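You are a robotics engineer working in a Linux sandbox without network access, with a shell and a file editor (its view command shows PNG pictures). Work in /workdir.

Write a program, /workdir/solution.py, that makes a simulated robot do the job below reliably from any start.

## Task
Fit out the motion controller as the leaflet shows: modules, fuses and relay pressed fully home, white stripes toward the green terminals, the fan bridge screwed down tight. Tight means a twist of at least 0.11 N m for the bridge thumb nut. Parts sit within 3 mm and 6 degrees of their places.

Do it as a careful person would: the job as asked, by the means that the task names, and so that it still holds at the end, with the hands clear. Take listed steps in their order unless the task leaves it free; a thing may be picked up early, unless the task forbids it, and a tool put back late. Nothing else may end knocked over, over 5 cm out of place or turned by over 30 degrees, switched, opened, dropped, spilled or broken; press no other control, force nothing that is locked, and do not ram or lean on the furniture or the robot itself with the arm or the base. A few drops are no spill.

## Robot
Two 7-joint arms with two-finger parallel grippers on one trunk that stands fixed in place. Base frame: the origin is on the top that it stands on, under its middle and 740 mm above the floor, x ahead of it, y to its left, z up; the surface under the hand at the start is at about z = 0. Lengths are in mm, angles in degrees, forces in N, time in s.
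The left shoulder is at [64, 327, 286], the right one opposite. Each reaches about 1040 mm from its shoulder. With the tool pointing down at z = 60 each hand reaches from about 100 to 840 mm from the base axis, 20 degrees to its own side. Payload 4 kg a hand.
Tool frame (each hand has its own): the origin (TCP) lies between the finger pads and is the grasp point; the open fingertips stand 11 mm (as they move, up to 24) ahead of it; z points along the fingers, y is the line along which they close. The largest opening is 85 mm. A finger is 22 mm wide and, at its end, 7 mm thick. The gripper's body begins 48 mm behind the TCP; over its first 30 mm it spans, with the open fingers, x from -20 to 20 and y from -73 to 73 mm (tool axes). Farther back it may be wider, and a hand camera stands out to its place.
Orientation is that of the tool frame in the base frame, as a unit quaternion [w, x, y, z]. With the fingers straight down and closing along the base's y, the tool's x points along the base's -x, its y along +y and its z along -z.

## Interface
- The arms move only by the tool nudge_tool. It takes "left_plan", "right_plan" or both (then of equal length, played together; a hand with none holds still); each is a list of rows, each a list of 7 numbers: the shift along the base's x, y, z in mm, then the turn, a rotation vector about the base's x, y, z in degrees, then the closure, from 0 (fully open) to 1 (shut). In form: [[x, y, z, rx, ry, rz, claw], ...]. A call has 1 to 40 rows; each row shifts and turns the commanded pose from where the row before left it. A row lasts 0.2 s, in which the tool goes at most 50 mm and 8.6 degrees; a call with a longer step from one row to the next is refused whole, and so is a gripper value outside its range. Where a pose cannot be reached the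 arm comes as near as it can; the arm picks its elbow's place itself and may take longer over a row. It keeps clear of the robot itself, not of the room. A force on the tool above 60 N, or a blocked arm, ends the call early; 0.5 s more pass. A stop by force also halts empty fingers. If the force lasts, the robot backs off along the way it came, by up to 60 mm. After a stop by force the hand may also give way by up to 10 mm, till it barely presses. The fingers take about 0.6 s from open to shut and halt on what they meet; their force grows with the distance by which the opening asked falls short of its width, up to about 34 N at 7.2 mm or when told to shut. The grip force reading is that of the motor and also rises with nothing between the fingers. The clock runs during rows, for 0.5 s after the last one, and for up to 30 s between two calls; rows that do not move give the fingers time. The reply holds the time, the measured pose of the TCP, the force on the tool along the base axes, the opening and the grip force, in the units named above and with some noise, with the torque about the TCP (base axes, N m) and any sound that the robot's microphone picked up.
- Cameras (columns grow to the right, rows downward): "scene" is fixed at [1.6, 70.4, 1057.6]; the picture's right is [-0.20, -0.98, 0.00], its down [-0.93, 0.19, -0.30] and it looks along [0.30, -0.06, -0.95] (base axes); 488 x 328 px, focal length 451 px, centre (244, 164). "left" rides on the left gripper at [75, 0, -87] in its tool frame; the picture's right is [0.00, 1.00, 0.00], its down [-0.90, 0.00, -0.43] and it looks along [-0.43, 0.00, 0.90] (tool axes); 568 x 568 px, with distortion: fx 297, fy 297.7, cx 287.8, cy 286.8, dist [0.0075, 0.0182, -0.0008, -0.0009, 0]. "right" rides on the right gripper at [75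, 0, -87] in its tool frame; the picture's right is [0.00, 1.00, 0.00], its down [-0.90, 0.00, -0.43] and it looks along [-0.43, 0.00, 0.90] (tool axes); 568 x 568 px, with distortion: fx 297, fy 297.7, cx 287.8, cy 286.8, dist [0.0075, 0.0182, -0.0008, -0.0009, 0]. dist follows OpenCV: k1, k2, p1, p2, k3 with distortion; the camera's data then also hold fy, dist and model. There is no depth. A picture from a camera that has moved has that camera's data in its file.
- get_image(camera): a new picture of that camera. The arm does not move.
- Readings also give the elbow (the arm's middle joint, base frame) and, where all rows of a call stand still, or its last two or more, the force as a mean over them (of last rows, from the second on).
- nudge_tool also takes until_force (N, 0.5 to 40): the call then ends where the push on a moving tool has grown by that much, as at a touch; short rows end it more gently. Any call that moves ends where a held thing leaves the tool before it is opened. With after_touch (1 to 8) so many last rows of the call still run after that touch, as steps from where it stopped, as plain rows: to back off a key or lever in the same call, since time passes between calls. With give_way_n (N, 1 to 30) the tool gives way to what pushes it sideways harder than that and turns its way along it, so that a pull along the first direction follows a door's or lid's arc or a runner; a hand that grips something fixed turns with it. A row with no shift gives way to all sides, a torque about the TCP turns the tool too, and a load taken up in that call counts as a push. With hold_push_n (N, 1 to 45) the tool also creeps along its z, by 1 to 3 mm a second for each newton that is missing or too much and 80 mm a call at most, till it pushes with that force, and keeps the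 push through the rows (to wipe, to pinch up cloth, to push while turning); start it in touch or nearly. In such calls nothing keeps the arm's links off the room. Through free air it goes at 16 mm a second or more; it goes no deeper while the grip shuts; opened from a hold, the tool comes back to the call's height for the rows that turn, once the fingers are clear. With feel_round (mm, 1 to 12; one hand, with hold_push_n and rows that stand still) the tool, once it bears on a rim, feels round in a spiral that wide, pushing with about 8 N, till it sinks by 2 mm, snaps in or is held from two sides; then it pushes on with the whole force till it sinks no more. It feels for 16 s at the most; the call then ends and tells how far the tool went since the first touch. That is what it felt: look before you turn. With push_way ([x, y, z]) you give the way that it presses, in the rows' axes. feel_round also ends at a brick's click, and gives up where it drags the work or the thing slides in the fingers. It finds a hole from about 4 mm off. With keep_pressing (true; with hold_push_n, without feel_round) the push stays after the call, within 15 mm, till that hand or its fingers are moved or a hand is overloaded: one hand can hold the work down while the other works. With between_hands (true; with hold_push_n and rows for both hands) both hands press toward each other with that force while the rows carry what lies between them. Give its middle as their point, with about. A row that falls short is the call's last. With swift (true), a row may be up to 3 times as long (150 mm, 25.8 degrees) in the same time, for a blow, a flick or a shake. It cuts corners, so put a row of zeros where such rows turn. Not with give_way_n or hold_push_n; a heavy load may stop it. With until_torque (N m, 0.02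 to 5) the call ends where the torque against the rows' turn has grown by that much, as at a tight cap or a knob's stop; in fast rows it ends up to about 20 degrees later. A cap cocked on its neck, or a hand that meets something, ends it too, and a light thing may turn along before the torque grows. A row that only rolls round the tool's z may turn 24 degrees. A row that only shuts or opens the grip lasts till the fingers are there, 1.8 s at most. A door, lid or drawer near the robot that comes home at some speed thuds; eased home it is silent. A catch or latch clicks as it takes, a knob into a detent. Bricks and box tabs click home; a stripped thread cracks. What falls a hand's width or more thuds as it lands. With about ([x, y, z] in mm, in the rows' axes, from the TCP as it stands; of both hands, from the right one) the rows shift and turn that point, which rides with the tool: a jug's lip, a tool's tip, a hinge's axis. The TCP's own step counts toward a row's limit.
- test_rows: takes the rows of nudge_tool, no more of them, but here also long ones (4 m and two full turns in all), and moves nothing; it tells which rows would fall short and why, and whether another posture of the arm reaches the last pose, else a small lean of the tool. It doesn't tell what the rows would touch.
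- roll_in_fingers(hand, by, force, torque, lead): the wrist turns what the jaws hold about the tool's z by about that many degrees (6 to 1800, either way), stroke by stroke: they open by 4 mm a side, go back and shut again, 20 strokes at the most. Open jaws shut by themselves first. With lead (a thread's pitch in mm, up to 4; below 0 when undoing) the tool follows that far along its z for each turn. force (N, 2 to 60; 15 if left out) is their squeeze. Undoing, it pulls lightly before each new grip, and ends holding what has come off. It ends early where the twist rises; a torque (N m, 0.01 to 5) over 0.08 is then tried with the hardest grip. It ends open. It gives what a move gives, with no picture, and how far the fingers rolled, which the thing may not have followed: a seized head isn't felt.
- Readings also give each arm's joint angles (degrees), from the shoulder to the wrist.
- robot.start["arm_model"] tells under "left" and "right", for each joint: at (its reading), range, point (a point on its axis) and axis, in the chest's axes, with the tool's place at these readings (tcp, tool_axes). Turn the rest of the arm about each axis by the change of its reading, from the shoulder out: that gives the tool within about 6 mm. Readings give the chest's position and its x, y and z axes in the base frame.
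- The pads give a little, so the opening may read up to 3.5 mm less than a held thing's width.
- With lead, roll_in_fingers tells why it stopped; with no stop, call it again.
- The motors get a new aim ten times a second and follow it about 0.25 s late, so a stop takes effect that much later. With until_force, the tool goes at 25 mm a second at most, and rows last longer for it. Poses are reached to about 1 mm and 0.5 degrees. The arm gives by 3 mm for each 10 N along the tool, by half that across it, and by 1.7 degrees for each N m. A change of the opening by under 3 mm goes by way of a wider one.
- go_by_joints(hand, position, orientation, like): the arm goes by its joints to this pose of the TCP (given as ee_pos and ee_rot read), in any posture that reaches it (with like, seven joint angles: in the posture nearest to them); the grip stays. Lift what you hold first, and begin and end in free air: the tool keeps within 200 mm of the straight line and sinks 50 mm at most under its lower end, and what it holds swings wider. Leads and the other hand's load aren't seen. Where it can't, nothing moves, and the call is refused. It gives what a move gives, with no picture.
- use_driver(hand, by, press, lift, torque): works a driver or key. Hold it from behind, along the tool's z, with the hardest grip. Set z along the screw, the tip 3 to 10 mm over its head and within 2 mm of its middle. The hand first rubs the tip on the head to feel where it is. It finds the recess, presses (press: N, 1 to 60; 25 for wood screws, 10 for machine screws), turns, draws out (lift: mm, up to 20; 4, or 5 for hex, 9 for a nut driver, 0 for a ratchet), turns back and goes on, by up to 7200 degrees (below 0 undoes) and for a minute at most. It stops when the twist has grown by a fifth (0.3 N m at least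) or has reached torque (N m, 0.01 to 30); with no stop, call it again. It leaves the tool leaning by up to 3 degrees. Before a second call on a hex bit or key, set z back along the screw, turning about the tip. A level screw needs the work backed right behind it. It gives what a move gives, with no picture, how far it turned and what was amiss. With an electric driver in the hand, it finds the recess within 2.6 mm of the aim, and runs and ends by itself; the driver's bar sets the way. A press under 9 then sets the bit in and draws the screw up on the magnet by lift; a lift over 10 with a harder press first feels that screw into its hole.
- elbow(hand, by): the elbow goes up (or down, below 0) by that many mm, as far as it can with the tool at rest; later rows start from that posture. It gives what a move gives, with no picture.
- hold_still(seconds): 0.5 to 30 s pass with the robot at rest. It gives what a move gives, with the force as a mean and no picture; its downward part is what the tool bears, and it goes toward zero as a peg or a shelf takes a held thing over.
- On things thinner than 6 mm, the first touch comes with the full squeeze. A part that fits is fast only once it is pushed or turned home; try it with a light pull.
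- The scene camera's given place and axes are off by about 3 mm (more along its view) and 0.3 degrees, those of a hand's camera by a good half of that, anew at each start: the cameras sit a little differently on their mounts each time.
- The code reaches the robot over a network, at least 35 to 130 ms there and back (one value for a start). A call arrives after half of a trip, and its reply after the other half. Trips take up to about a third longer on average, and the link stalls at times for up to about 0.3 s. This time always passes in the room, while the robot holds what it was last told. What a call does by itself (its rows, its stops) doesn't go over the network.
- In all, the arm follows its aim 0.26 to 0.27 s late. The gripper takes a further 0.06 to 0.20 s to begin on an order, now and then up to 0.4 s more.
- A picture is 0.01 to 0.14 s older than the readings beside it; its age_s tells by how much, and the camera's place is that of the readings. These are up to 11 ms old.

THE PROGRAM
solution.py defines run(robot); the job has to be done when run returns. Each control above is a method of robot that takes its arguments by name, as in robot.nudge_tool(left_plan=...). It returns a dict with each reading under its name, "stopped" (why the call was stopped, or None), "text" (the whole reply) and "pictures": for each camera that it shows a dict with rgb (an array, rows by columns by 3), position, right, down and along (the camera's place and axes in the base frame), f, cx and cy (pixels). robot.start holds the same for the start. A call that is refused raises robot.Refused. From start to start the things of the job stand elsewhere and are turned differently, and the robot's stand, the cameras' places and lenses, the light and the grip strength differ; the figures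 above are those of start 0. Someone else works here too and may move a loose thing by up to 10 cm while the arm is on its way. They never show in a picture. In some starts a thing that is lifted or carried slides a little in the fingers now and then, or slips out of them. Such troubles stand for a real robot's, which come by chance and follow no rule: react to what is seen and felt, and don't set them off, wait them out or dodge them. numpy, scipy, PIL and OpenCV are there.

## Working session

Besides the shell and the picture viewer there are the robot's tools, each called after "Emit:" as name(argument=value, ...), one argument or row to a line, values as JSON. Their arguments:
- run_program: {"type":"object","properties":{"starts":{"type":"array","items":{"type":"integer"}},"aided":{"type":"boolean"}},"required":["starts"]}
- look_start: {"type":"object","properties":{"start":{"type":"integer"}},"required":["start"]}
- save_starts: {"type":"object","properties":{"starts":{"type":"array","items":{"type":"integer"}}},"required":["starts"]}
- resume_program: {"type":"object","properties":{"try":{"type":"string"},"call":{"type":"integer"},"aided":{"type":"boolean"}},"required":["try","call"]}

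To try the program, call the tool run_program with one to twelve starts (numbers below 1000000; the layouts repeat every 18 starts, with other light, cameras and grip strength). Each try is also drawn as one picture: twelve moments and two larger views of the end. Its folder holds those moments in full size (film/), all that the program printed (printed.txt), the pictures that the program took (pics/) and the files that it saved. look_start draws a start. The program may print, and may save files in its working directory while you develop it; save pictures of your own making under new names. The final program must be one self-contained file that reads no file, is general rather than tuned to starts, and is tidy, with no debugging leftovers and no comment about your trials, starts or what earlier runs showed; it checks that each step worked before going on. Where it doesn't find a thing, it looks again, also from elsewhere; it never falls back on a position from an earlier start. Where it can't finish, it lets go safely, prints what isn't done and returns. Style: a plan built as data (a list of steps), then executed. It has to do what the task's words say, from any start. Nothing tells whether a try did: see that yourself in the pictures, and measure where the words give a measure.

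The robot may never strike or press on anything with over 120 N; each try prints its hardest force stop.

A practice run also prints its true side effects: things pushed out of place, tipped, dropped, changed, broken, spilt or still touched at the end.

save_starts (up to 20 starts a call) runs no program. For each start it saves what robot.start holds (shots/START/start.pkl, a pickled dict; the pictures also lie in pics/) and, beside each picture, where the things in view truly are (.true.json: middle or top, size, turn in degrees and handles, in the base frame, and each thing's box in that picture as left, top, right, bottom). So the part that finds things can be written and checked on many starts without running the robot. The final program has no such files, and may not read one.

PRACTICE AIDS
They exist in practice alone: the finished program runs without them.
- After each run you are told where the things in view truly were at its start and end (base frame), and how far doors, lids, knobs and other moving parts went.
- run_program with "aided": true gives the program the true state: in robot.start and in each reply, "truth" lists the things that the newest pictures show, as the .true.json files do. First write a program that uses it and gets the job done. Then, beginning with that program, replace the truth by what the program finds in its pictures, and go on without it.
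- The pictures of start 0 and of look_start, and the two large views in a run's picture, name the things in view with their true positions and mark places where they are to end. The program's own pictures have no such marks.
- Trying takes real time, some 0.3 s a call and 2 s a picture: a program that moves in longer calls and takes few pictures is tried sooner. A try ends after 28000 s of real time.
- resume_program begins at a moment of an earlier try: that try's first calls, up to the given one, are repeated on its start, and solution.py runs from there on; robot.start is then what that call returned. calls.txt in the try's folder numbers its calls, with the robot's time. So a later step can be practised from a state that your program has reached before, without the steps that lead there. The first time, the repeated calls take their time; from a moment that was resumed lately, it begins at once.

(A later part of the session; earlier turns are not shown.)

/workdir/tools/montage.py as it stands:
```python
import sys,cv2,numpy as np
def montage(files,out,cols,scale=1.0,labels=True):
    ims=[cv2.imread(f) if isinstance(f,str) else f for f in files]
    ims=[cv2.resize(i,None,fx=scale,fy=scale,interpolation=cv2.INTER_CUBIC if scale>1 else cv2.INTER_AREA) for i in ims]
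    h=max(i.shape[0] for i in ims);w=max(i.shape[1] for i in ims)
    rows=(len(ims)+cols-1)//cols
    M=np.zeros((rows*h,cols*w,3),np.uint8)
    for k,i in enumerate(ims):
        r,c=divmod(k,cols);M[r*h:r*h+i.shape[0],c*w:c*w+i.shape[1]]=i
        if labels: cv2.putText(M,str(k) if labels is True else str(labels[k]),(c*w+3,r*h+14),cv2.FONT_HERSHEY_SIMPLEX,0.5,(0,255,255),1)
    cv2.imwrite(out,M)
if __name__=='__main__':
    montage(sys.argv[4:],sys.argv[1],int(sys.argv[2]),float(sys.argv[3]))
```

View /workdir/tmp/m.png

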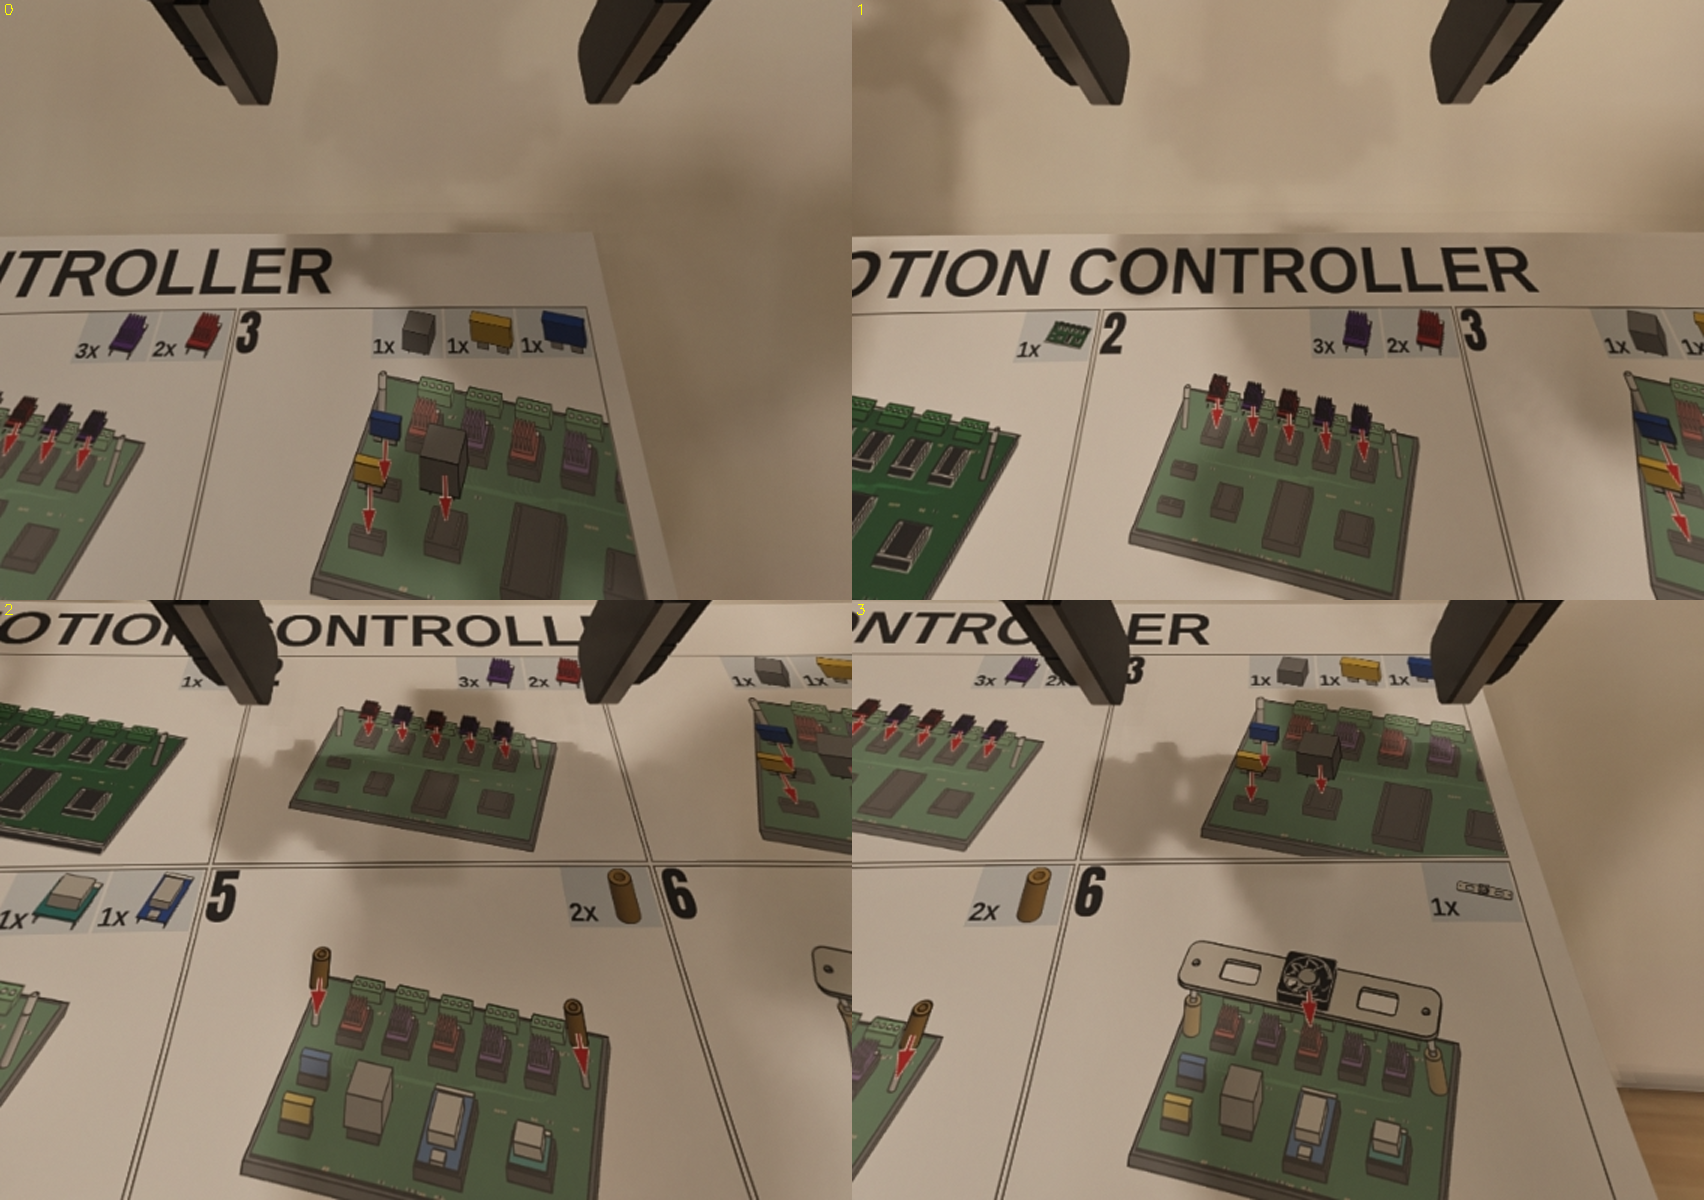

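View /workdir/tmp/m2.png

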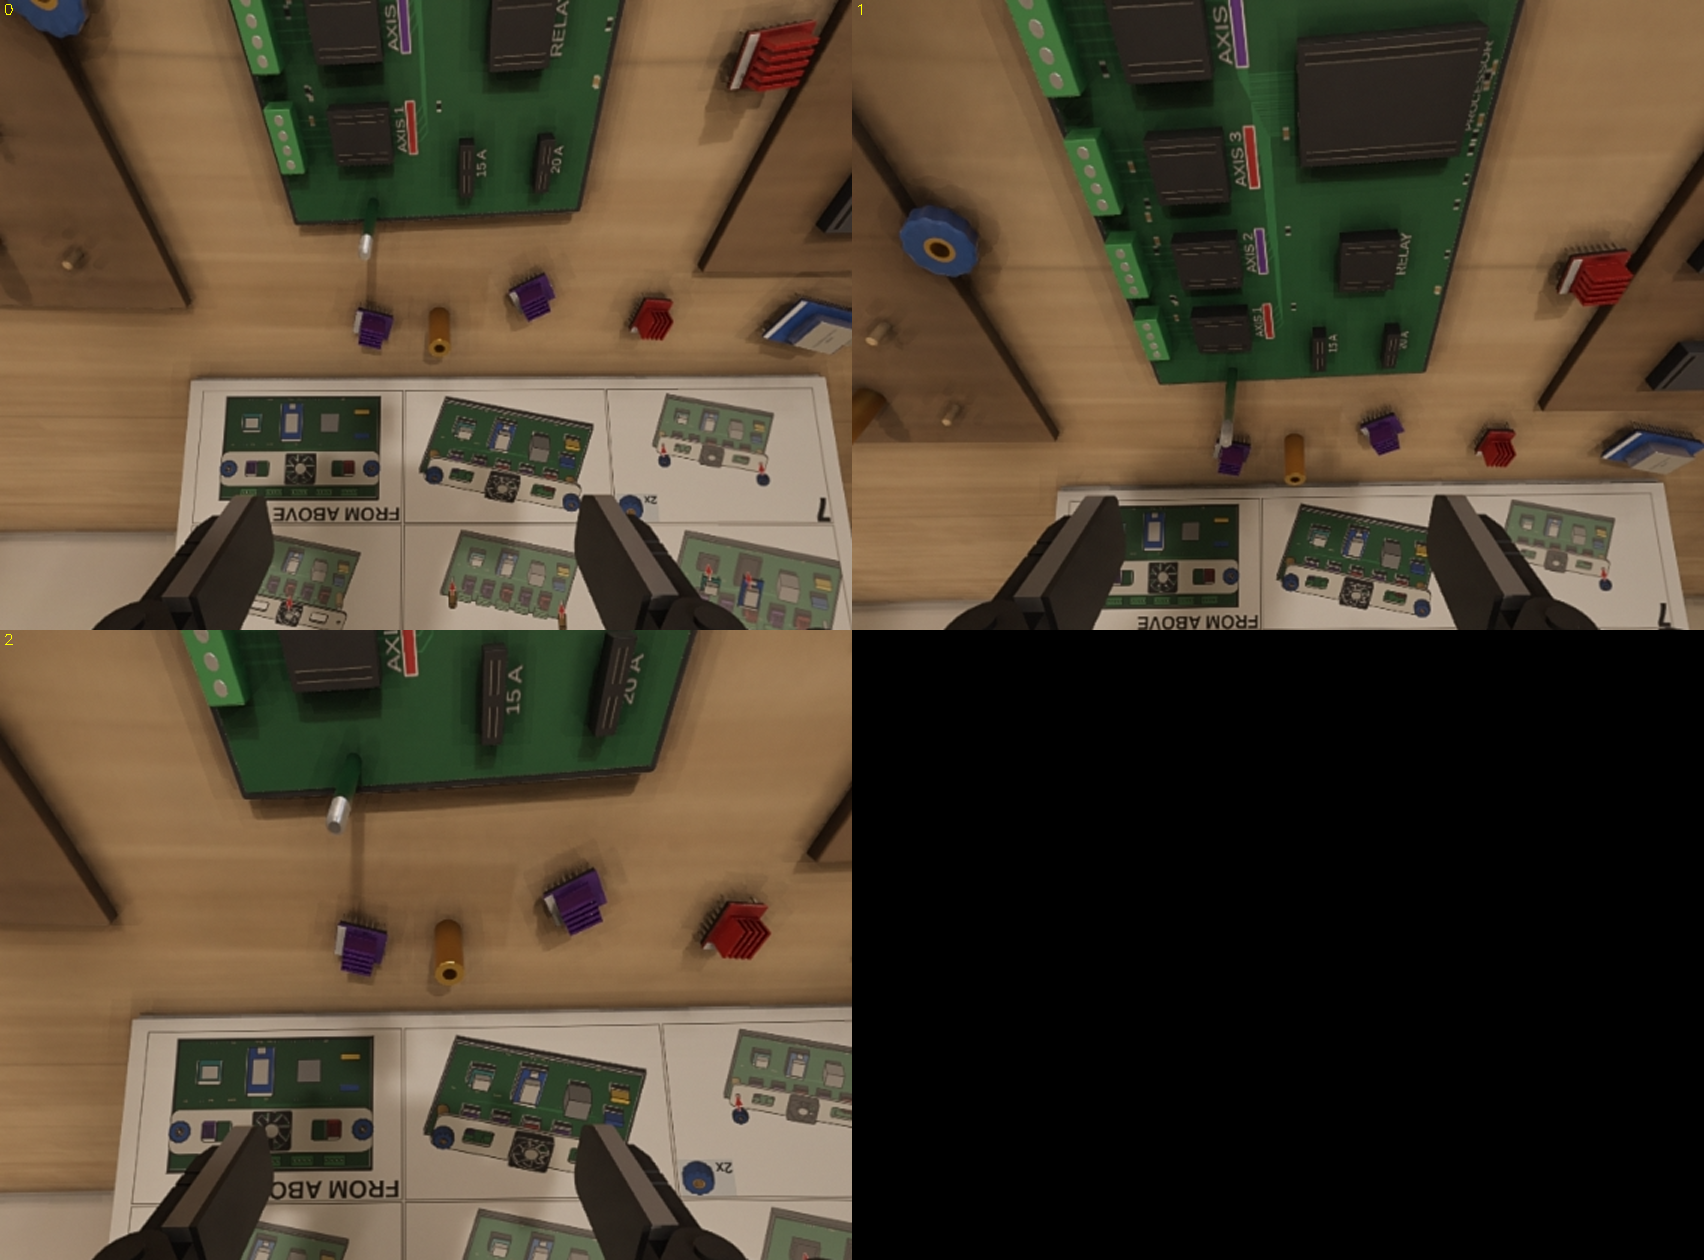

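```bash
cd /workdir; cat > tools/dev.py <<'E'
import numpy as np, os, sys, pickle, json, cv2
from scipy.spatial.transform import Rotation as Rot
def q2R(q): return Rot.from_quat([q[1],q[2],q[3],q[0]]).as_matrix()
def R2q(R):
    q=Rot.from_matrix(R).as_quat(); return [q[3],q[0],q[1],q[2]]
DOWN=np.diag([-1.,1,-1])
def Rz(a): return Rot.from_euler('z',a,degrees=True).as_matrix()
def Ry(a): return Rot.from_euler('y',a,degrees=True).as_matrix()
def Rx(a): return Rot.from_euler('x',a,degrees=True).as_matrix()
CAM=np.array([75,0,-87.])
class Dev:
    def __init__(s,robot):
        s.r=robot;s.st=dict(robot.start);s.c={'left':0,'right':0};s.shots=[]
        s.truth=robot.start.get('truth')
    def pose(s,h): return np.array(s.st[h+'_ee_pos']),q2R(s.st[h+'_ee_rot'])
    def call(s,name,**k):
        r=getattr(s.r,name)(**k)
        if 'left_ee_pos' in r: s.st=r
        if r.get('truth'): s.truth=r['truth']
        if r.get('stopped'): print('STOPPED',name,r['stopped'])
        return r
    def go(s,h,p,R=None,c=None,step=40,**k):
        if c is not None: s.c[h]=c
        p0,R0=s.pose(h)
        if R is None: R=R0
        d=np.array(p)-p0;rv=Rot.from_matrix(R@R0.T).as_rotvec(degrees=True)
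        n=int(max(np.linalg.norm(d)/step,np.linalg.norm(rv)/8))+1
        rows=[[*(d/n),*(rv/n),s.c[h]]]*n+([] if k else [[0]*6+[s.c[h]]]*2)
        for i in range(0,len(rows),40): r=s.call('nudge_tool',**{h+'_plan':rows[i:i+40]},**k)
        p1,R1=s.pose(h)
        if np.linalg.norm(p1-p)>3 and not k: print('short',h,np.round(p),p1,r['text'][:300])
        return r
    def grip(s,h,c):
        s.c[h]=c
        return s.call('nudge_tool',**{h+'_plan':[[0]*6+[c]]*3})
    def shot(s,h,tag='',holder=None):
        r=s.call('get_image',camera=h)
        p=dict(r['pictures'][h]);p['tag']=tag;p['cam']=h;p['truth']=r.get('truth')
        for a in('left','right'): p[a]=s.pose(a);p[a+'_w']=s.st[a+'_width']
        s.shots.append(p);return p
    def save(s): pickle.dump(s.shots,open('shots.pkl','wb'))
    def find(s,name,k=0): return [t for t in s.truth if name in t['name']][k]
    def look(s,h,target,dist,yaw,tilt,tag=''):
        # tilt: angle of the optical axis from straight down
        R=Rz(yaw)@Ry(25.5-tilt)@DOWN
        ax=R@np.array([-0.43,0,0.9])
        s.go(h,np.array(target)-ax*dist-R@CAM,R)
        return s.shot(h,tag)
E
python3 - <<'E'
import sys;sys.path.insert(0,'tools')
from dev import *
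for i in range(18):
    s=pickle.load(open(f'shots/{i}/start.pkl','rb'))
    o=[]
    for h in('left','right'):
        p=s['pictures'][h];R=q2R(s[h+'_ee_rot'])
        o.append(f"{np.round(R.T@(p['position']-s[h+'_ee_pos']),1)} {np.round(R.T@p['along'],3)} {p['rgb'].shape[:2]} f{p['f']},{p['fy']} c{p['cx']},{p['cy']} {p['dist'][:2]}")
    p=s['pictures']['scene']
    print(i,o[0],'|',o[1][:45],'|',p['rgb'].shape[:2],p['f'],'dist' in p, s['chest position'])
E
cat > solution.py <<'E'
import sys;sys.path.insert(0,'/workdir/tools')
from dev import *
def run(robot):
    d=Dev(robot)
    d.go('left',[400,420,320])
    B=np.array([303,44,12.])
    d.look('right',B,260,0,0,'b')
    for dx in(-60,0,60):
        d.look('right',B+[dx,0,0],190,3,0,'b')
    for yaw in(60,120,180,-60):
        d.look('right',B,210,yaw,25,'b')
    d.look('right',B,210,0,35,'b')
    d.look('right',[350,-230,10],260,0,0,'bridge')
    d.look('right',[388,-303,10],190,30,0,'bridge')
    d.look('right',[388,-303,10],190,120,30,'bridge')
    d.look('right',[388,-303,10],190,30,45,'bridge')
    d.go('right',[400,-300,300],DOWN)
    d.look('left',[310,290,10],260,0,0,'tray')
    d.look('left',[310,290,10],200,0,40,'tray')
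    d.save()
E
```

```text
0 [ 76.3  -0.1 -87.5] [-0.43  -0.     0.903] (568, 568) f297.0,297.7 c287.8,286.8 [0.0075 0.0182] | [ 75.3  -0.8 -88. ] [-0.431  0.     0.902] (5 | (328, 488) 450.6 False [0.0, 0.1, 285.9]
1 [ 75.    1.  -87.4] [-0.428 -0.001  0.904] (568, 568) f297.0,297.7 c287.8,286.8 [0.0075 0.0182] | [ 75.6   0.3 -88.3] [-0.428 -0.     0.904] (5 | (328, 488) 383.3 False [-0.0, 0.1, 286.0]
2 [ 75.   -1.3 -87.4] [-0.432 -0.     0.902] (568, 568) f297.0,297.7 c287.8,286.8 [0.0075 0.0182] | [ 74.2   0.1 -87.9] [-0.432 -0.     0.902] (5 | (328, 488) 355.3 False [0.0, 0.0, 285.8]
3 [ 74.    0.3 -87.3] [-0.43   0.     0.903] (568, 568) f297.0,297.7 c287.8,286.8 [0.0075 0.0182] | [ 74.9   0.6 -88.3] [-0.429  0.     0.903] (5 | (328, 488) 410.6 False [-0.1, 0.1, 285.8]
4 [ 75.7  -0.7 -87.6] [-0.431 -0.     0.902] (568, 568) f297.0,297.7 c287.8,286.8 [0.0075 0.0182] | [ 74.8  -0.8 -88.1] [-0.43   0.     0.903] (5 | (328, 488) 438.1 False [-0.2, -0.1, 285.9]
5 [ 75.3  -1.  -87.5] [-0.429 -0.001  0.903] (568, 568) f297.0,297.7 c287.8,286.8 [0.0075 0.0182] | [ 74.7  -0.6 -88. ] [-0.43  -0.001  0.903] (5 | (328, 488) 375.3 False [-0.0, 0.0, 285.9]
6 [ 74.2  -0.6 -87.3] [-0.43   0.     0.903] (568, 568) f297.0,297.7 c287.8,286.8 [0.0075 0.0182] | [ 74.4   0.3 -88. ] [-0.43   0.001  0.903] (5 | (328, 488) 450.6 False [0.1, -0.0, 285.7]
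7 [ 74.5   0.3 -87.4] [-0.43   0.     0.903] (568, 568) f297.0,297.7 c287.8,286.8 [0.0075 0.0182] | [ 75.    0.4 -87.8] [-0.43   0.001  0.903] (5 | (328, 488) 421.2 False [0.2, 0.1, 285.8]
8 [ 74.4   0.6 -87.4] [-0.429  0.002  0.903] (568, 568) f297.0,297.7 c287.8,286.8 [0.0075 0.0182] | [ 75.5   0.4 -87.8] [-0.429  0.002  0.903] (5 | (328, 488) 344.0 False [-0.0, 0.1, 285.8]
9 [ 74.3   0.7 -87.3] [-0.431 -0.001  0.902] (568, 568) f297.0,297.7 c287.8,286.8 [0.0075 0.0182] | [ 75.2   0.7 -87.9] [-0.431 -0.001  0.902] (5 | (328, 488) 450.6 False [-0.1, -0.3, 285.8]
10 [ 75.6  -1.2 -87.4] [-0.431 -0.     0.902] (568, 568) f297.0,297.7 c287.8,286.8 [0.0075 0.0182] | [ 74.5  -0.4 -87.8] [-0.431  0.     0.902] (5 | (328, 488) 379.5 False [0.0, -0.1, 285.6]
11 [ 74.5   0.6 -87.4] [-0.43   0.001  0.903] (568, 568) f297.0,297.7 c287.8,286.8 [0.0075 0.0182] | [ 75.    0.7 -87.7] [-0.431  0.001  0.903] (5 | (328, 488) 438.4 False [0.3, -0.1, 285.7]
12 [ 73.7  -0.5 -87.5] [-0.43   0.     0.903] (568, 568) f297.0,297.7 c287.8,286.8 [0.0075 0.0182] | [ 74.4   0.6 -87.7] [-0.429 -0.     0.904] (5 | (328, 488) 359.1 False [-0.0, -0.1, 286.0]
13 [ 75.6  -0.9 -87.5] [-0.431 -0.     0.902] (568, 568) f297.0,297.7 c287.8,286.8 [0.0075 0.0182] | [ 74.8  -0.1 -88.2] [-0.432 -0.002  0.902] (5 | (328, 488) 446.7 False [-0.2, 0.0, 285.9]
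14 [ 75.4   1.2 -87.6] [-0.43  -0.002  0.903] (568, 568) f297.0,297.7 c287.8,286.8 [0.0075 0.0182] | [ 75.8   0.4 -88.1] [-0.43  -0.002  0.903] (5 | (328, 488) 417.6 False [0.1, 0.0, 285.9]
15 [ 75.9  -0.6 -87.3] [-0.43  -0.002  0.903] (568, 568) f297.0,297.7 c287.8,286.8 [0.0075 0.0182] | [ 75.3  -0.7 -87.8] [-0.43  -0.002  0.903] (5 | (328, 488) 360.3 False [0.1, 0.1, 285.8]
16 [ 75.6  -0.8 -87.5] [-0.43  -0.001  0.903] (568, 568) f297.0,297.7 c287.8,286.8 [0.0075 0.0182] | [ 74.8  -0.4 -87.9] [-0.43  -0.001  0.903] (5 | (328, 488) 439.8 False [-0.1, 0.0, 285.9]
17 [ 74.4   1.1 -87.4] [-0.43   0.001  0.903] (568, 568) f297.0,297.7 c287.8,286.8 [0.0075 0.0182] | [ 75.4   0.8 -87.9] [-0.43   0.001  0.903] (5 | (328, 488) 411.9 False [-0.3, 0.2, 285.9]
```

Emit:
run_program(
  starts=[0],
)

```text
start 0: the program ran to its end; ended at 40 s after 32 calls; force stops 0; side effects: none; picture: runs/004_start0/film.png
truly, at the start (base frame, mm): motion controller middle [303.0, 44.0, 29.0], turned -177.0 degrees; brass spacer middle [466.0, 53.0, 15.0], turned -88.0 degrees; brass spacer middle [418.0, -168.0, 23.0], turned -166.0 degrees; fan bridge middle [388.0, -303.0, 12.0], turned -148.0 degrees; red driver module middle [347.0, 171.0, 11.0], turned -174.0 degrees; purple driver module middle [445.0, 103.0, 11.0], turned -149.0 degrees; red driver module middle [459.0, 173.0, 11.0], turned -95.0 degrees; purple driver module middle [178.0, 371.0, 11.0], turned 111.0 degrees; purple driver module middle [466.0, 14.0, 11.0], turned 164.0 degrees; blue fuse middle [366.0, 246.0, 11.0], turned -56.0 degrees; yellow fuse middle [410.0, 435.0, 3.0], turned 139.0 degrees; relay middle [227.0, 429.0, 15.0], turned -58.0 degrees; processor module middle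 [467.0, 271.0, 10.0], turned 165.0 degrees; radio module middle [237.0, 145.0, 10.0], turned 73.0 degrees; bridge thumb nut middle [201.0, -78.0, 8.0], turned 173.0 degrees; bridge thumb nut middle [333.0, -81.0, 10.0], turned -20.0 degrees
truly, at the end (base frame, mm): motion controller middle [303.0, 44.0, 29.0], turned -177.0 degrees; brass spacer middle [466.0, 53.0, 15.0], turned -88.0 degrees; brass spacer middle [418.0, -168.0, 23.0], turned -166.0 degrees; fan bridge middle [388.0, -303.0, 12.0], turned -148.0 degrees; red driver module middle [347.0, 171.0, 11.0], turned -174.0 degrees; purple driver module middle [445.0, 103.0, 11.0], turned -149.0 degrees; red driver module middle [459.0, 173.0, 11.0], turned -95.0 degrees; purple driver module middle [178.0, 371.0, 11.0], turned 111.0 degrees; purple driver module middle [466.0, 14.0, 11.0], turned 164.0 degrees; blue fuse middle [366.0, 246.0, 11.0], turned -56.0 degrees; yellow fuse middle [410.0, 435.0, 3.0], turned 139.0 degrees; relay middle [227.0, 429.0, 15.0], turned -58.0 degrees; processor module middle [467.0, 271.0, 10.0], turned 165.0 degrees; radio module middle [237.0, 145.0, 10.0], turned 73.0 degrees; bridge thumb nut middle [201.0, -78.0, 8.0], turned 173.0 degrees; bridge thumb nut middle [333.0, -81.0, 10.0], turned -20.0 degrees
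short right [317.  44. 114.] [308.   30.9 114.6] time_s: 15.1
left_ee_pos: [400.7, 419.6, 319.9]
left_ee_rot: [0.001, -0.001, 1.0, 0.0]
left_wrist_force: [0.2, 1.0, -0.2]
left_torque: [0.03, 0.01, -0.04]
left_width: 85.1
left_gripper_force: 0.1
left_joint angles: [107.8, -47.4, 68.7, 98.9, 44.1, 99.1, 140.9]
left_elbow: [160.1, 621.8, 574.9]
right
short right [ 395. -314.   93.] [ 402.4 -303.3   92.7] time_s: 30.4
left_ee_pos: [400.7, 419.6, 319.9]
left_ee_rot: [0.001, -0.001, 1.0, 0.0]
left_wrist_force: [-0.4, -0.5, 0.0]
left_torque: [-0.02, -0.02, -0.02]
left_width: 85.1
left_gripper_force: 0.1
left_joint angles: [107.8, -47.4, 68.7, 98.9, 44.1, 99.1, 140.9]
left_elbow: [160.1, 621.8, 574.9]
ri
short left [276. 290.  97.] [293.  289.8 111.3] time_s: 39.6
left_ee_pos: [293.0, 289.8, 111.3]
left_ee_rot: [0.038, -0.002, 0.999, -0.001]
left_wrist_force: [0.1, 1.1, -1.1]
left_torque: [0.0, -0.03, -0.01]
left_width: 85.1
left_gripper_force: 0.1
left_joint angles: [131.5, -58.4, 75.7, 145.0, 64.7, 72.4, 82.7]
left_elbow: [304.3, 589.2, 514.2]
```

```bash
cd /workdir; python3 - <<'E'
import sys;sys.path.insert(0,'tools')
from dev import *
from montage import montage
S=pickle.load(open('runs/004_start0/shots.pkl','rb'))
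montage([S[k]['rgb'][:430,:,::-1].copy() for k in (0,4,6,9,10,11,12,13,14)],'tmp/m.png',3,1)
E
```

```text
(no output)
```

View /workdir/tmp/m.png

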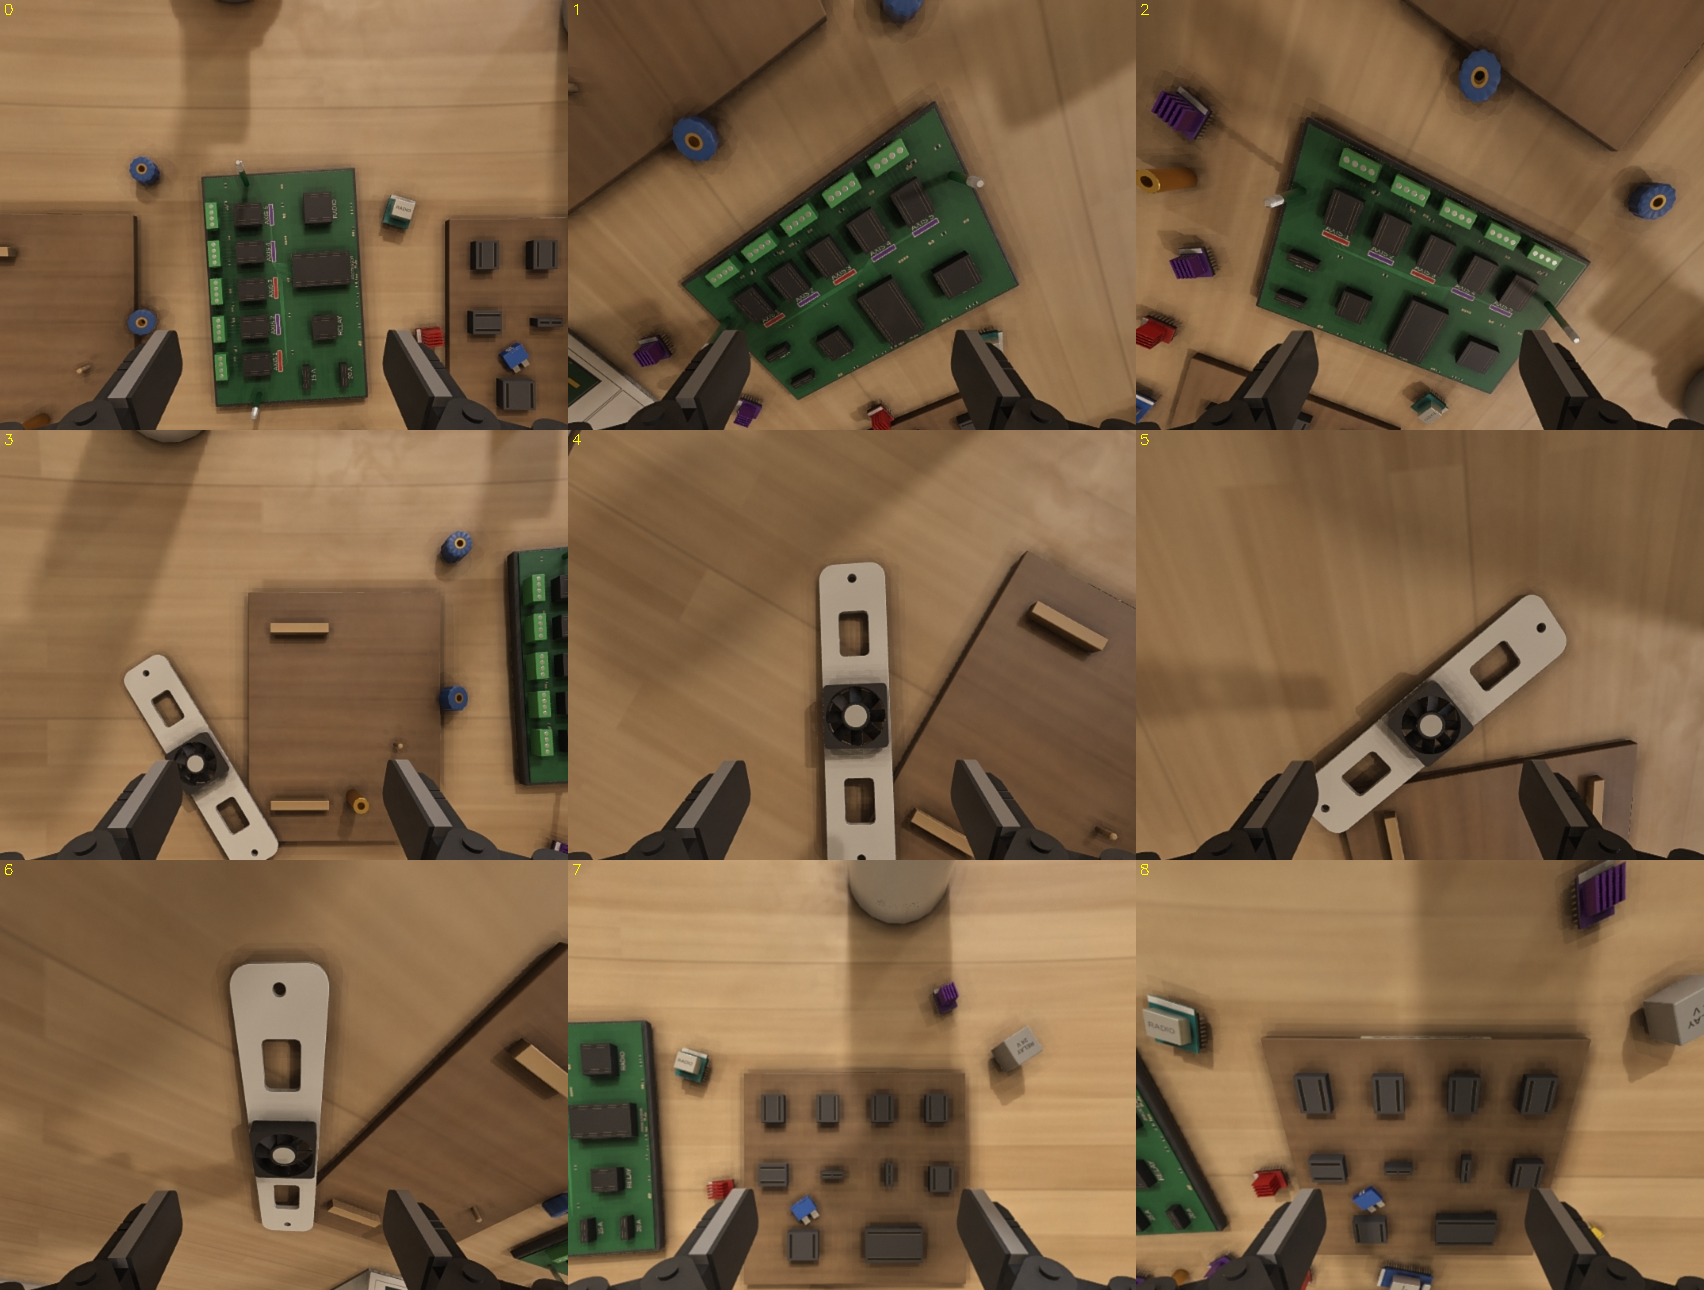

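```bash
cd /workdir; cat > tools/ba.py <<'E'
from dev import *
from scipy.optimize import least_squares
def K(p): return np.array([[p['f'],0,p['cx']],[0,p['fy'],p['cy']],[0,0,1.]])
def und(p,uv): return cv2.undistortPoints(np.array(uv,float).reshape(-1,1,2),K(p),np.array(p['dist'])).reshape(-1,2)
def camR(p):
    M=np.c_[p['right'],p['down'],p['along']];u,_,v=np.linalg.svd(M);return u@v
def calib(S,verbose=True,intr=False):
    sift=cv2.SIFT_create(contrastThreshold=0.008)
    F=[]
    for p in S:
        g=cv2.resize(cv2.cvtColor(p['rgb'],cv2.COLOR_RGB2GRAY),None,fx=2,fy=2,interpolation=cv2.INTER_CUBIC)
        m=np.ones(g.shape,np.uint8);m[650:,:400]=0;m[650:,740:]=0;m[900:]=0
        k,d=sift.detectAndCompute(g,m);F.append(((np.array([q.pt for q in k])-0.25+.5)/2-.5,d))
    M=[]
    for i in range(len(S)):
        for j in range(i):
            ms=cv2.BFMatcher().knnMatch(F[i][1],F[j][1],k=2)
            for a,b in ms:
                if a.distance<0.7*b.distance: M.append((i,j,*F[i][0][a.queryIdx],*F[j][0][a.trainIdx]))
    M=np.array(M);I=M[:,0].astype(int);J=M[:,1].astype(int)
    C=np.array([p['position'] for p in S]);R=np.array([camR(p) for p in S])
    def res(x):
        dR=Rot.from_rotvec(x[3:6],degrees=True).as_matrix();C2=C+R@x[:3];R2=R@dR
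        p=dict(S[0])
        if intr: p['f']+=x[6];p['fy']+=x[6];p['cx']+=x[7];p['cy']+=x[8]
        a=np.einsum('nij,nj->ni',R2[I],np.c_[und(p,M[:,2:4]),np.ones(len(M))]);b=np.einsum('nij,nj->ni',R2[J],np.c_[und(p,M[:,4:6]),np.ones(len(M))])
        n=np.cross(a,b);n/=np.linalg.norm(n,axis=1)[:,None]
        return ((C2[I]-C2[J])*n).sum(1)
    x=np.zeros(9 if intr else 6)
    for sc in(2,.7,.3,.15): x=least_squares(res,x,loss='cauchy',f_scale=sc).x
    r=res(x)
    if verbose: print(len(M),'x',np.round(x,2),'median',np.median(abs(r)),'before',np.median(abs(res(x*0))))
    return x
def apply(S,x):
    for p in S:
        R=camR(p);p['C']=p['position']+R@x[:3];p['R']=R@Rot.from_rotvec(x[3:6],degrees=True).as_matrix()
def proj(p,P):
    q=(np.atleast_2d(P)-p['C'])@p['R']
    return cv2.projectPoints(q.reshape(-1,1,3),np.zeros(3),np.zeros(3),K(p),np.array(p['dist']))[0].reshape(-1,2)
E
python3 - <<'E'
import sys;sys.path.insert(0,'tools')
from ba import *
S=pickle.load(open('runs/004_start0/shots.pkl','rb'))[:13]
calib(S,intr=True)
x=calib(S);apply(S,x)
for p in S:
    t,R=p['right']
    print(np.round(R.T@(p['position']-t),2),np.round(R.T@(p['C']-t),2),np.round(Rot.from_matrix(R.T@camR(p)).as_euler('yxz',degrees=True),2),np.round(Rot.from_matrix(R.T@p['R']).as_euler('yxz',degrees=True),2))
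# finger positions over starts
ims=[]
for i in range(18):
    s=pickle.load(open(f'shots/{i}/start.pkl','rb'))
    ims.append(s['pictures']['right']['rgb'][320:360,150:200,::-1].copy())
from montage import montage
montage(ims,'tmp/m.png',9,3)
E
```

```text
Traceback (most recent call last):
AttributeError: 'tuple' object has no attribute 'ndim'

During handling of the above exception, another exception occurred:

Traceback (most recent call last):
  File "<stdin>", line 4, in <module>
  File "/workdir/tools/ba.py", line 21, in calib
    C=np.array([p['position'] for p in S]);R=np.array([camR(p) for p in S])
                                                       ~~~~^^^
  File "/workdir/tools/ba.py", line 6, in camR
    M=np.c_[p['right'],p['down'],p['along']];u,_,v=np.linalg.svd(M);return u@v
      ~~~~~^^^^^^^^^^^^^^^^^^^^^^^^^^^^^^^^^
ValueError: setting an array element with a sequence. The requested array has an inhomogeneous shape after 2 dimensions. The detected shape was (2, 3) + inhomogeneous part.
```

View /workdir/tmp/m.png

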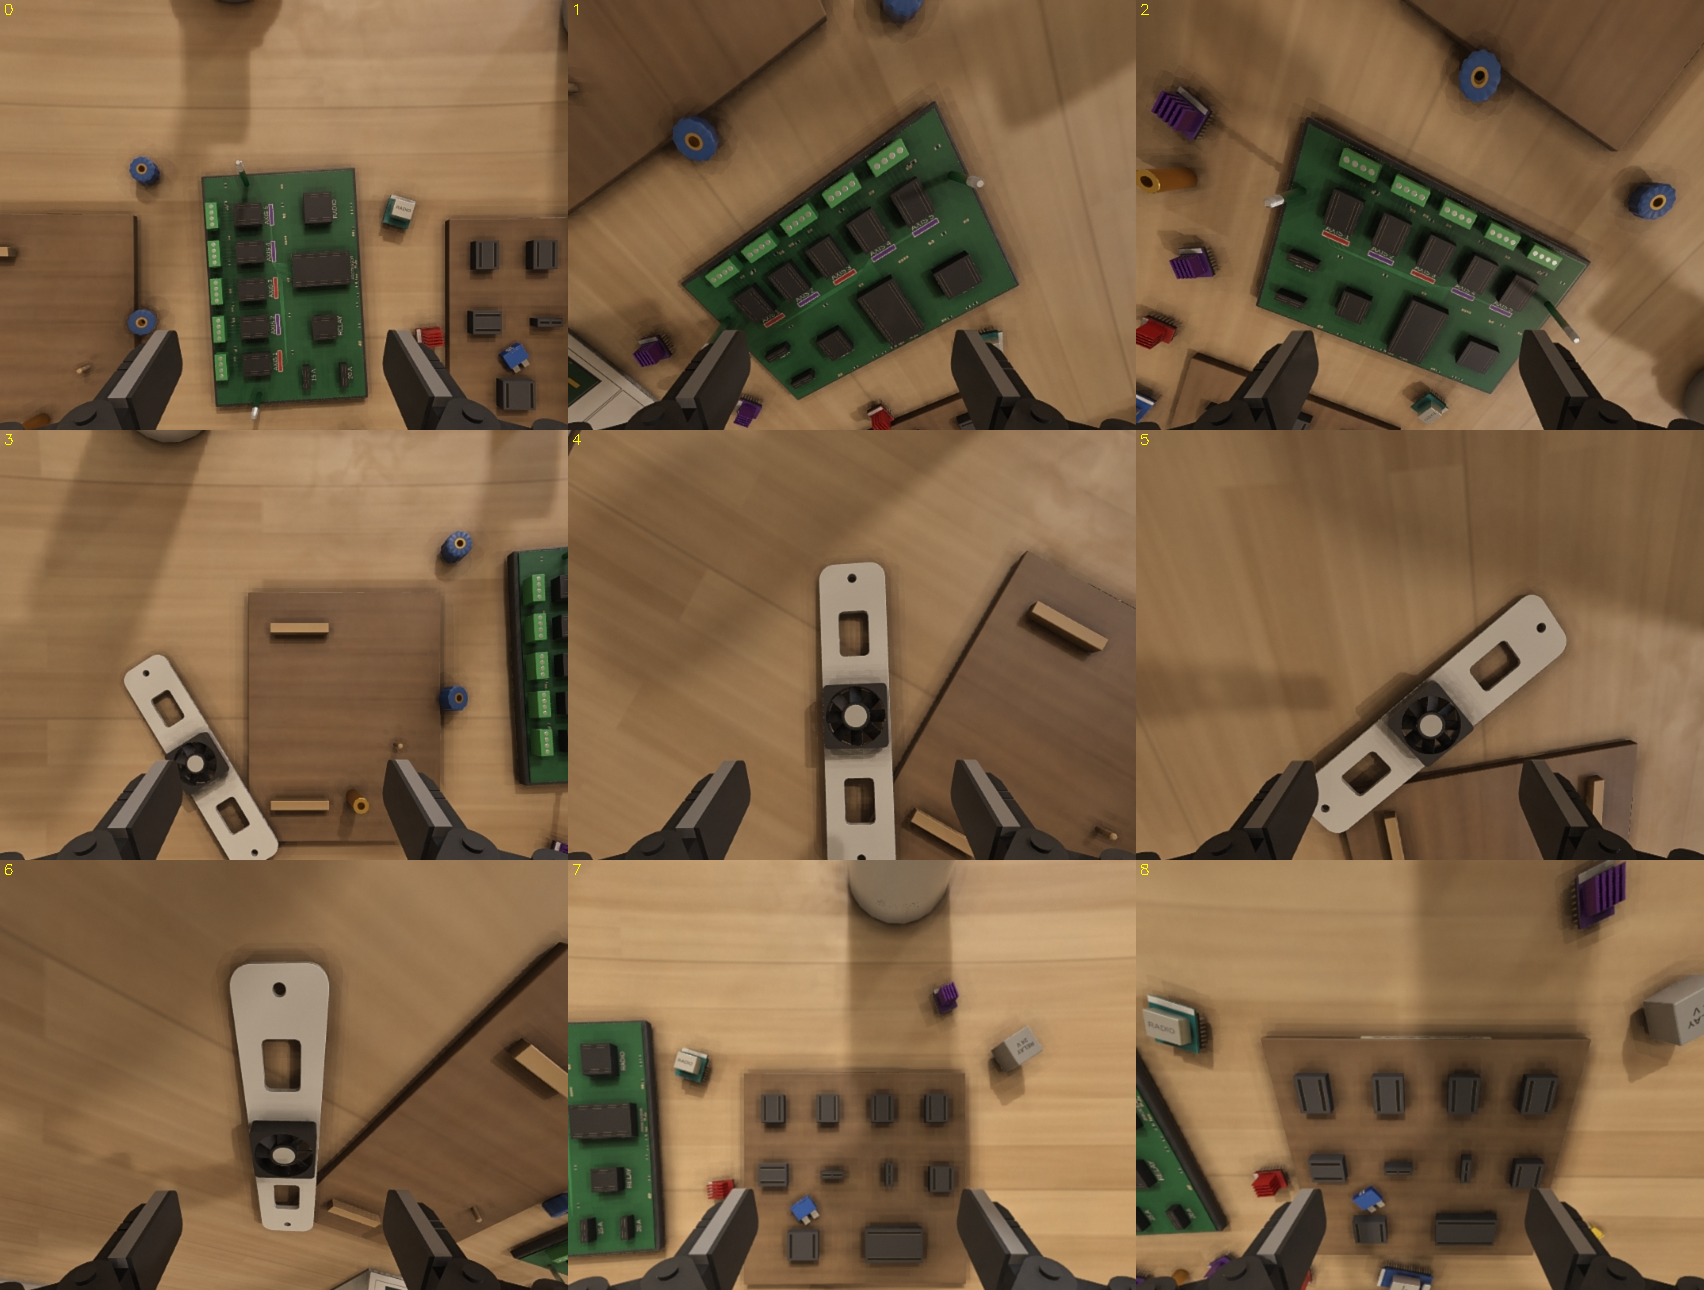

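```bash
cd /workdir; sed -i "s/p\[a\]=s.pose(a)/p['pose_'+a]=s.pose(a)/" tools/dev.py
python3 - <<'E'
import sys;sys.path.insert(0,'tools')
from ba import *
S=pickle.load(open('runs/004_start0/shots.pkl','rb'))
for p in S:
    p['pose_left']=p.pop('left');p['pose_right']=p['right'];p['right']=np.cross(p['down'],p['along'])
pickle.dump(S,open('runs/004_start0/shots.pkl','wb'));S=S[:13]
calib(S,intr=True)
x=calib(S);apply(S,x)
for p in S[::2]:
    t,R=p['pose_right']
    print(np.round(R.T@(p['position']-t),2),np.round(R.T@(p['C']-t),2),np.round(Rot.from_matrix(R.T@camR(p)).as_euler('zyx',degrees=True),2),np.round(Rot.from_matrix(R.T@p['R']).as_euler('zyx',degrees=True),2))
ims=[]
for i in range(18):
    s=pickle.load(open(f'shots/{i}/start.pkl','rb'))
    ims.append(s['pictures']['right']['rgb'][320:360,150:200,::-1].copy())
from montage import montage
montage(ims,'tmp/m3.png',9,3)
E
```

```text
5714 x [ 1.64 -0.06 -2.72 -0.09  0.2   0.16  1.26 -0.56 -0.36] median 1.1228532175378088 before 3.266342880411223
5714 x [ 1.64  0.01 -2.01 -0.14  0.3   0.16] median 1.1232181817191362 before 3.266342880411223
[ 75.79  -0.82 -88.06] [ 76.65   0.82 -89.87] [ 8.991e+01 -2.556e+01  3.000e-02] [ 89.93 -25.7   -0.31]
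[ 75.37  -0.64 -87.94] [ 76.22   1.   -89.75] [ 9.002e+01 -2.553e+01 -4.000e-02] [ 90.03 -25.67  -0.37]
[ 75.64  -0.44 -87.86] [ 76.5    1.2  -89.68] [ 8.994e+01 -2.550e+01 -3.000e-02] [ 89.96 -25.64  -0.36]
[ 75.7    0.47 -87.9 ] [ 76.56   2.11 -89.72] [ 8.999e+01 -2.546e+01  6.000e-02] [ 90.01 -25.6   -0.27]
[ 75.27  -0.66 -88.1 ] [ 76.12   0.98 -89.92] [ 9.005e+01 -2.552e+01 -3.000e-02] [ 90.06 -25.66  -0.36]
[ 75.95  -0.65 -88.23] [ 76.81   0.99 -90.05] [ 90.06 -25.55  -0.  ] [ 90.08 -25.69  -0.34]
[ 75.22  -0.45 -88.03] [ 76.08   1.19 -89.85] [ 9.005e+01 -2.556e+01 -4.000e-02] [ 90.07 -25.7   -0.37]
```

View /workdir/tmp/m3.png

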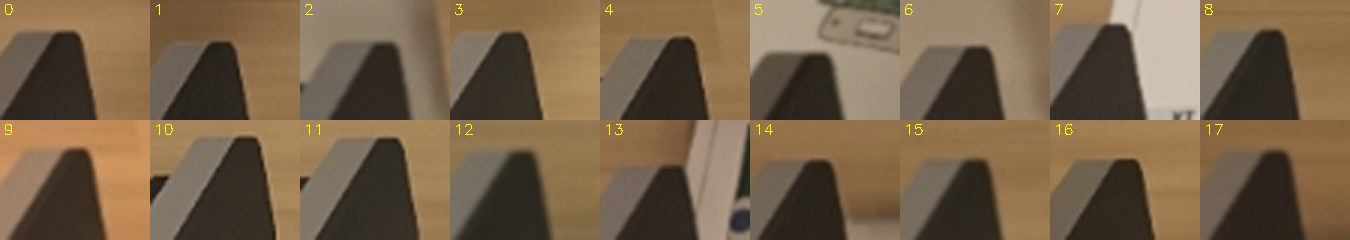

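```bash
cd /workdir; cat >> tools/ba.py <<'E'
def matches(S):
    sift=cv2.SIFT_create(contrastThreshold=0.008)
    F=[]
    for p in S:
        g=cv2.resize(cv2.cvtColor(p['rgb'],cv2.COLOR_RGB2GRAY),None,fx=2,fy=2,interpolation=cv2.INTER_CUBIC)
        m=np.ones(g.shape,np.uint8);m[630:,:420]=0;m[630:,720:]=0;m[880:]=0
        k,d=sift.detectAndCompute(g,m);F.append(((np.array([q.pt for q in k])-0.25+.5)/2-.5,d))
    M=[]
    for i in range(len(S)):
        for j in range(i):
            ms=cv2.BFMatcher().knnMatch(F[i][1],F[j][1],k=2)
            for a,b in ms:
                if a.distance<0.7*b.distance: M.append((i,j,*F[i][0][a.queryIdx],*F[j][0][a.trainIdx]))
    return np.array(M)
def solve(S,M,C,R,intr=False,per=False):
    I=M[:,0].astype(int);J=M[:,1].astype(int);n=len(S)
    def res(x,k=slice(None)):
        dR=Rot.from_rotvec(x[3:6],degrees=True).as_matrix();C2=C+R@x[:3];R2=R@dR
        p=dict(S[0])
        if intr: p['f']+=x[6];p['fy']+=x[6];p['cx']+=x[7];p['cy']+=x[8]
        m=M[k]
        a=np.einsum('nij,nj->ni',R2[I[k]],np.c_[und(p,m[:,2:4]),np.ones(len(m))]);b=np.einsum('nij,nj->ni',R2[J[k]],np.c_[und(p,m[:,4:6]),np.ones(len(m))])
        n=np.cross(a,b);n/=np.linalg.norm(n,axis=1)[:,None]
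        return ((C2[I[k]]-C2[J[k]])*n).sum(1)
    x=np.zeros(9 if intr else 6)
    for sc in(2,.7,.3,.15): x=least_squares(res,x,loss='cauchy',f_scale=sc).x
    r=res(x);k=abs(r)<1
    print(k.sum(),'x',np.round(x,2),'median',np.median(abs(r[k])))
    return x
E
python3 - <<'E'
import sys;sys.path.insert(0,'tools')
from ba import *
S=pickle.load(open('runs/004_start0/shots.pkl','rb'))[:13]
M=matches(S)
C=np.array([p['position'] for p in S]);R=np.array([camR(p) for p in S])
for i in(0,1): solve(S,M,C,R,i)
Rc=np.c_[[0,1,0],[-.9026,0,-.4305],[-.4305,0,.9026]]
C2=np.array([p['pose_right'][0]+p['pose_right'][1]@CAM for p in S]);R2=np.array([p['pose_right'][1]@Rc for p in S])
for i in(0,1): solve(S,M,C2,R2,i)
solve(S,M,C2,R)
for p,a,b in zip(S,C,C2): print(np.round(a-b,2),np.round(p['pose_right'][0]),np.round(Rot.from_matrix(p['pose_right'][1]@DOWN).as_euler('ZYX',degrees=True)),p['age_s'])
E
```

```text
2706 x [ 1.6  -0.   -1.98 -0.14  0.31  0.16] median 0.18614710897369316
2712 x [ 1.6  -0.1  -2.45 -0.09  0.25  0.15  0.87 -0.31 -0.45] median 0.18605400715191958
2711 x [ 2.61  0.32 -3.31 -0.1   0.05  0.2 ] median 0.2072317106817989
2706 x [ 2.78  0.58 -2.98 -0.19  0.13  0.2  -0.63  0.71  0.84] median 0.19748951924836877
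2696 x [ 2.09  0.37 -2.3  -0.04  0.19  0.03] median 0.20906063960749244
[-0.26 -0.82  1.3 ] [332.  44. 159.] [-0. 25. -0.] 0.094
[-0.12 -0.5   1.01] [273.  45.  92.] [ 3. 26.  0.] 0.086
[ 0.11 -0.63  1.  ] [334.  44.  91.] [ 3. 26. -0.] 0.097
[-0.38 -0.82  0.86] [394.  47.  91.] [ 3. 26. -0.] 0.075
[ 0.06 -0.77  0.87] [295.  32. 114.] [60.  0.  0.] 0.076
[-0.33 -0.58  1.31] [309.  30. 115.] [118.   1.  -0.] 0.079
[-0.08 -0.83  0.91] [308.  31. 115.] [119.   1.  -0.] 0.081
[-0.12 -0.43  0.97] [297.  56. 114.] [-60.   0.  -0.] 0.087
[-0.44 -0.66  1.05] [271.  44. 109.] [ 0. -9. -0.] 0.088
[-0.28 -1.09  1.05] [ 379. -228.  157.] [ 0. 26.  0.] 0.088
[ 0.04 -0.72  1.52] [ 415. -290.   90.] [30. 25. -0.] 0.099
[-0.23 -0.78  1.05] [ 402. -303.   93.] [83.  8.  6.] 0.086
[-0.24 -0.67  0.9 ] [ 359. -321.   88.] [ 31. -19.   0.] 0.086
```

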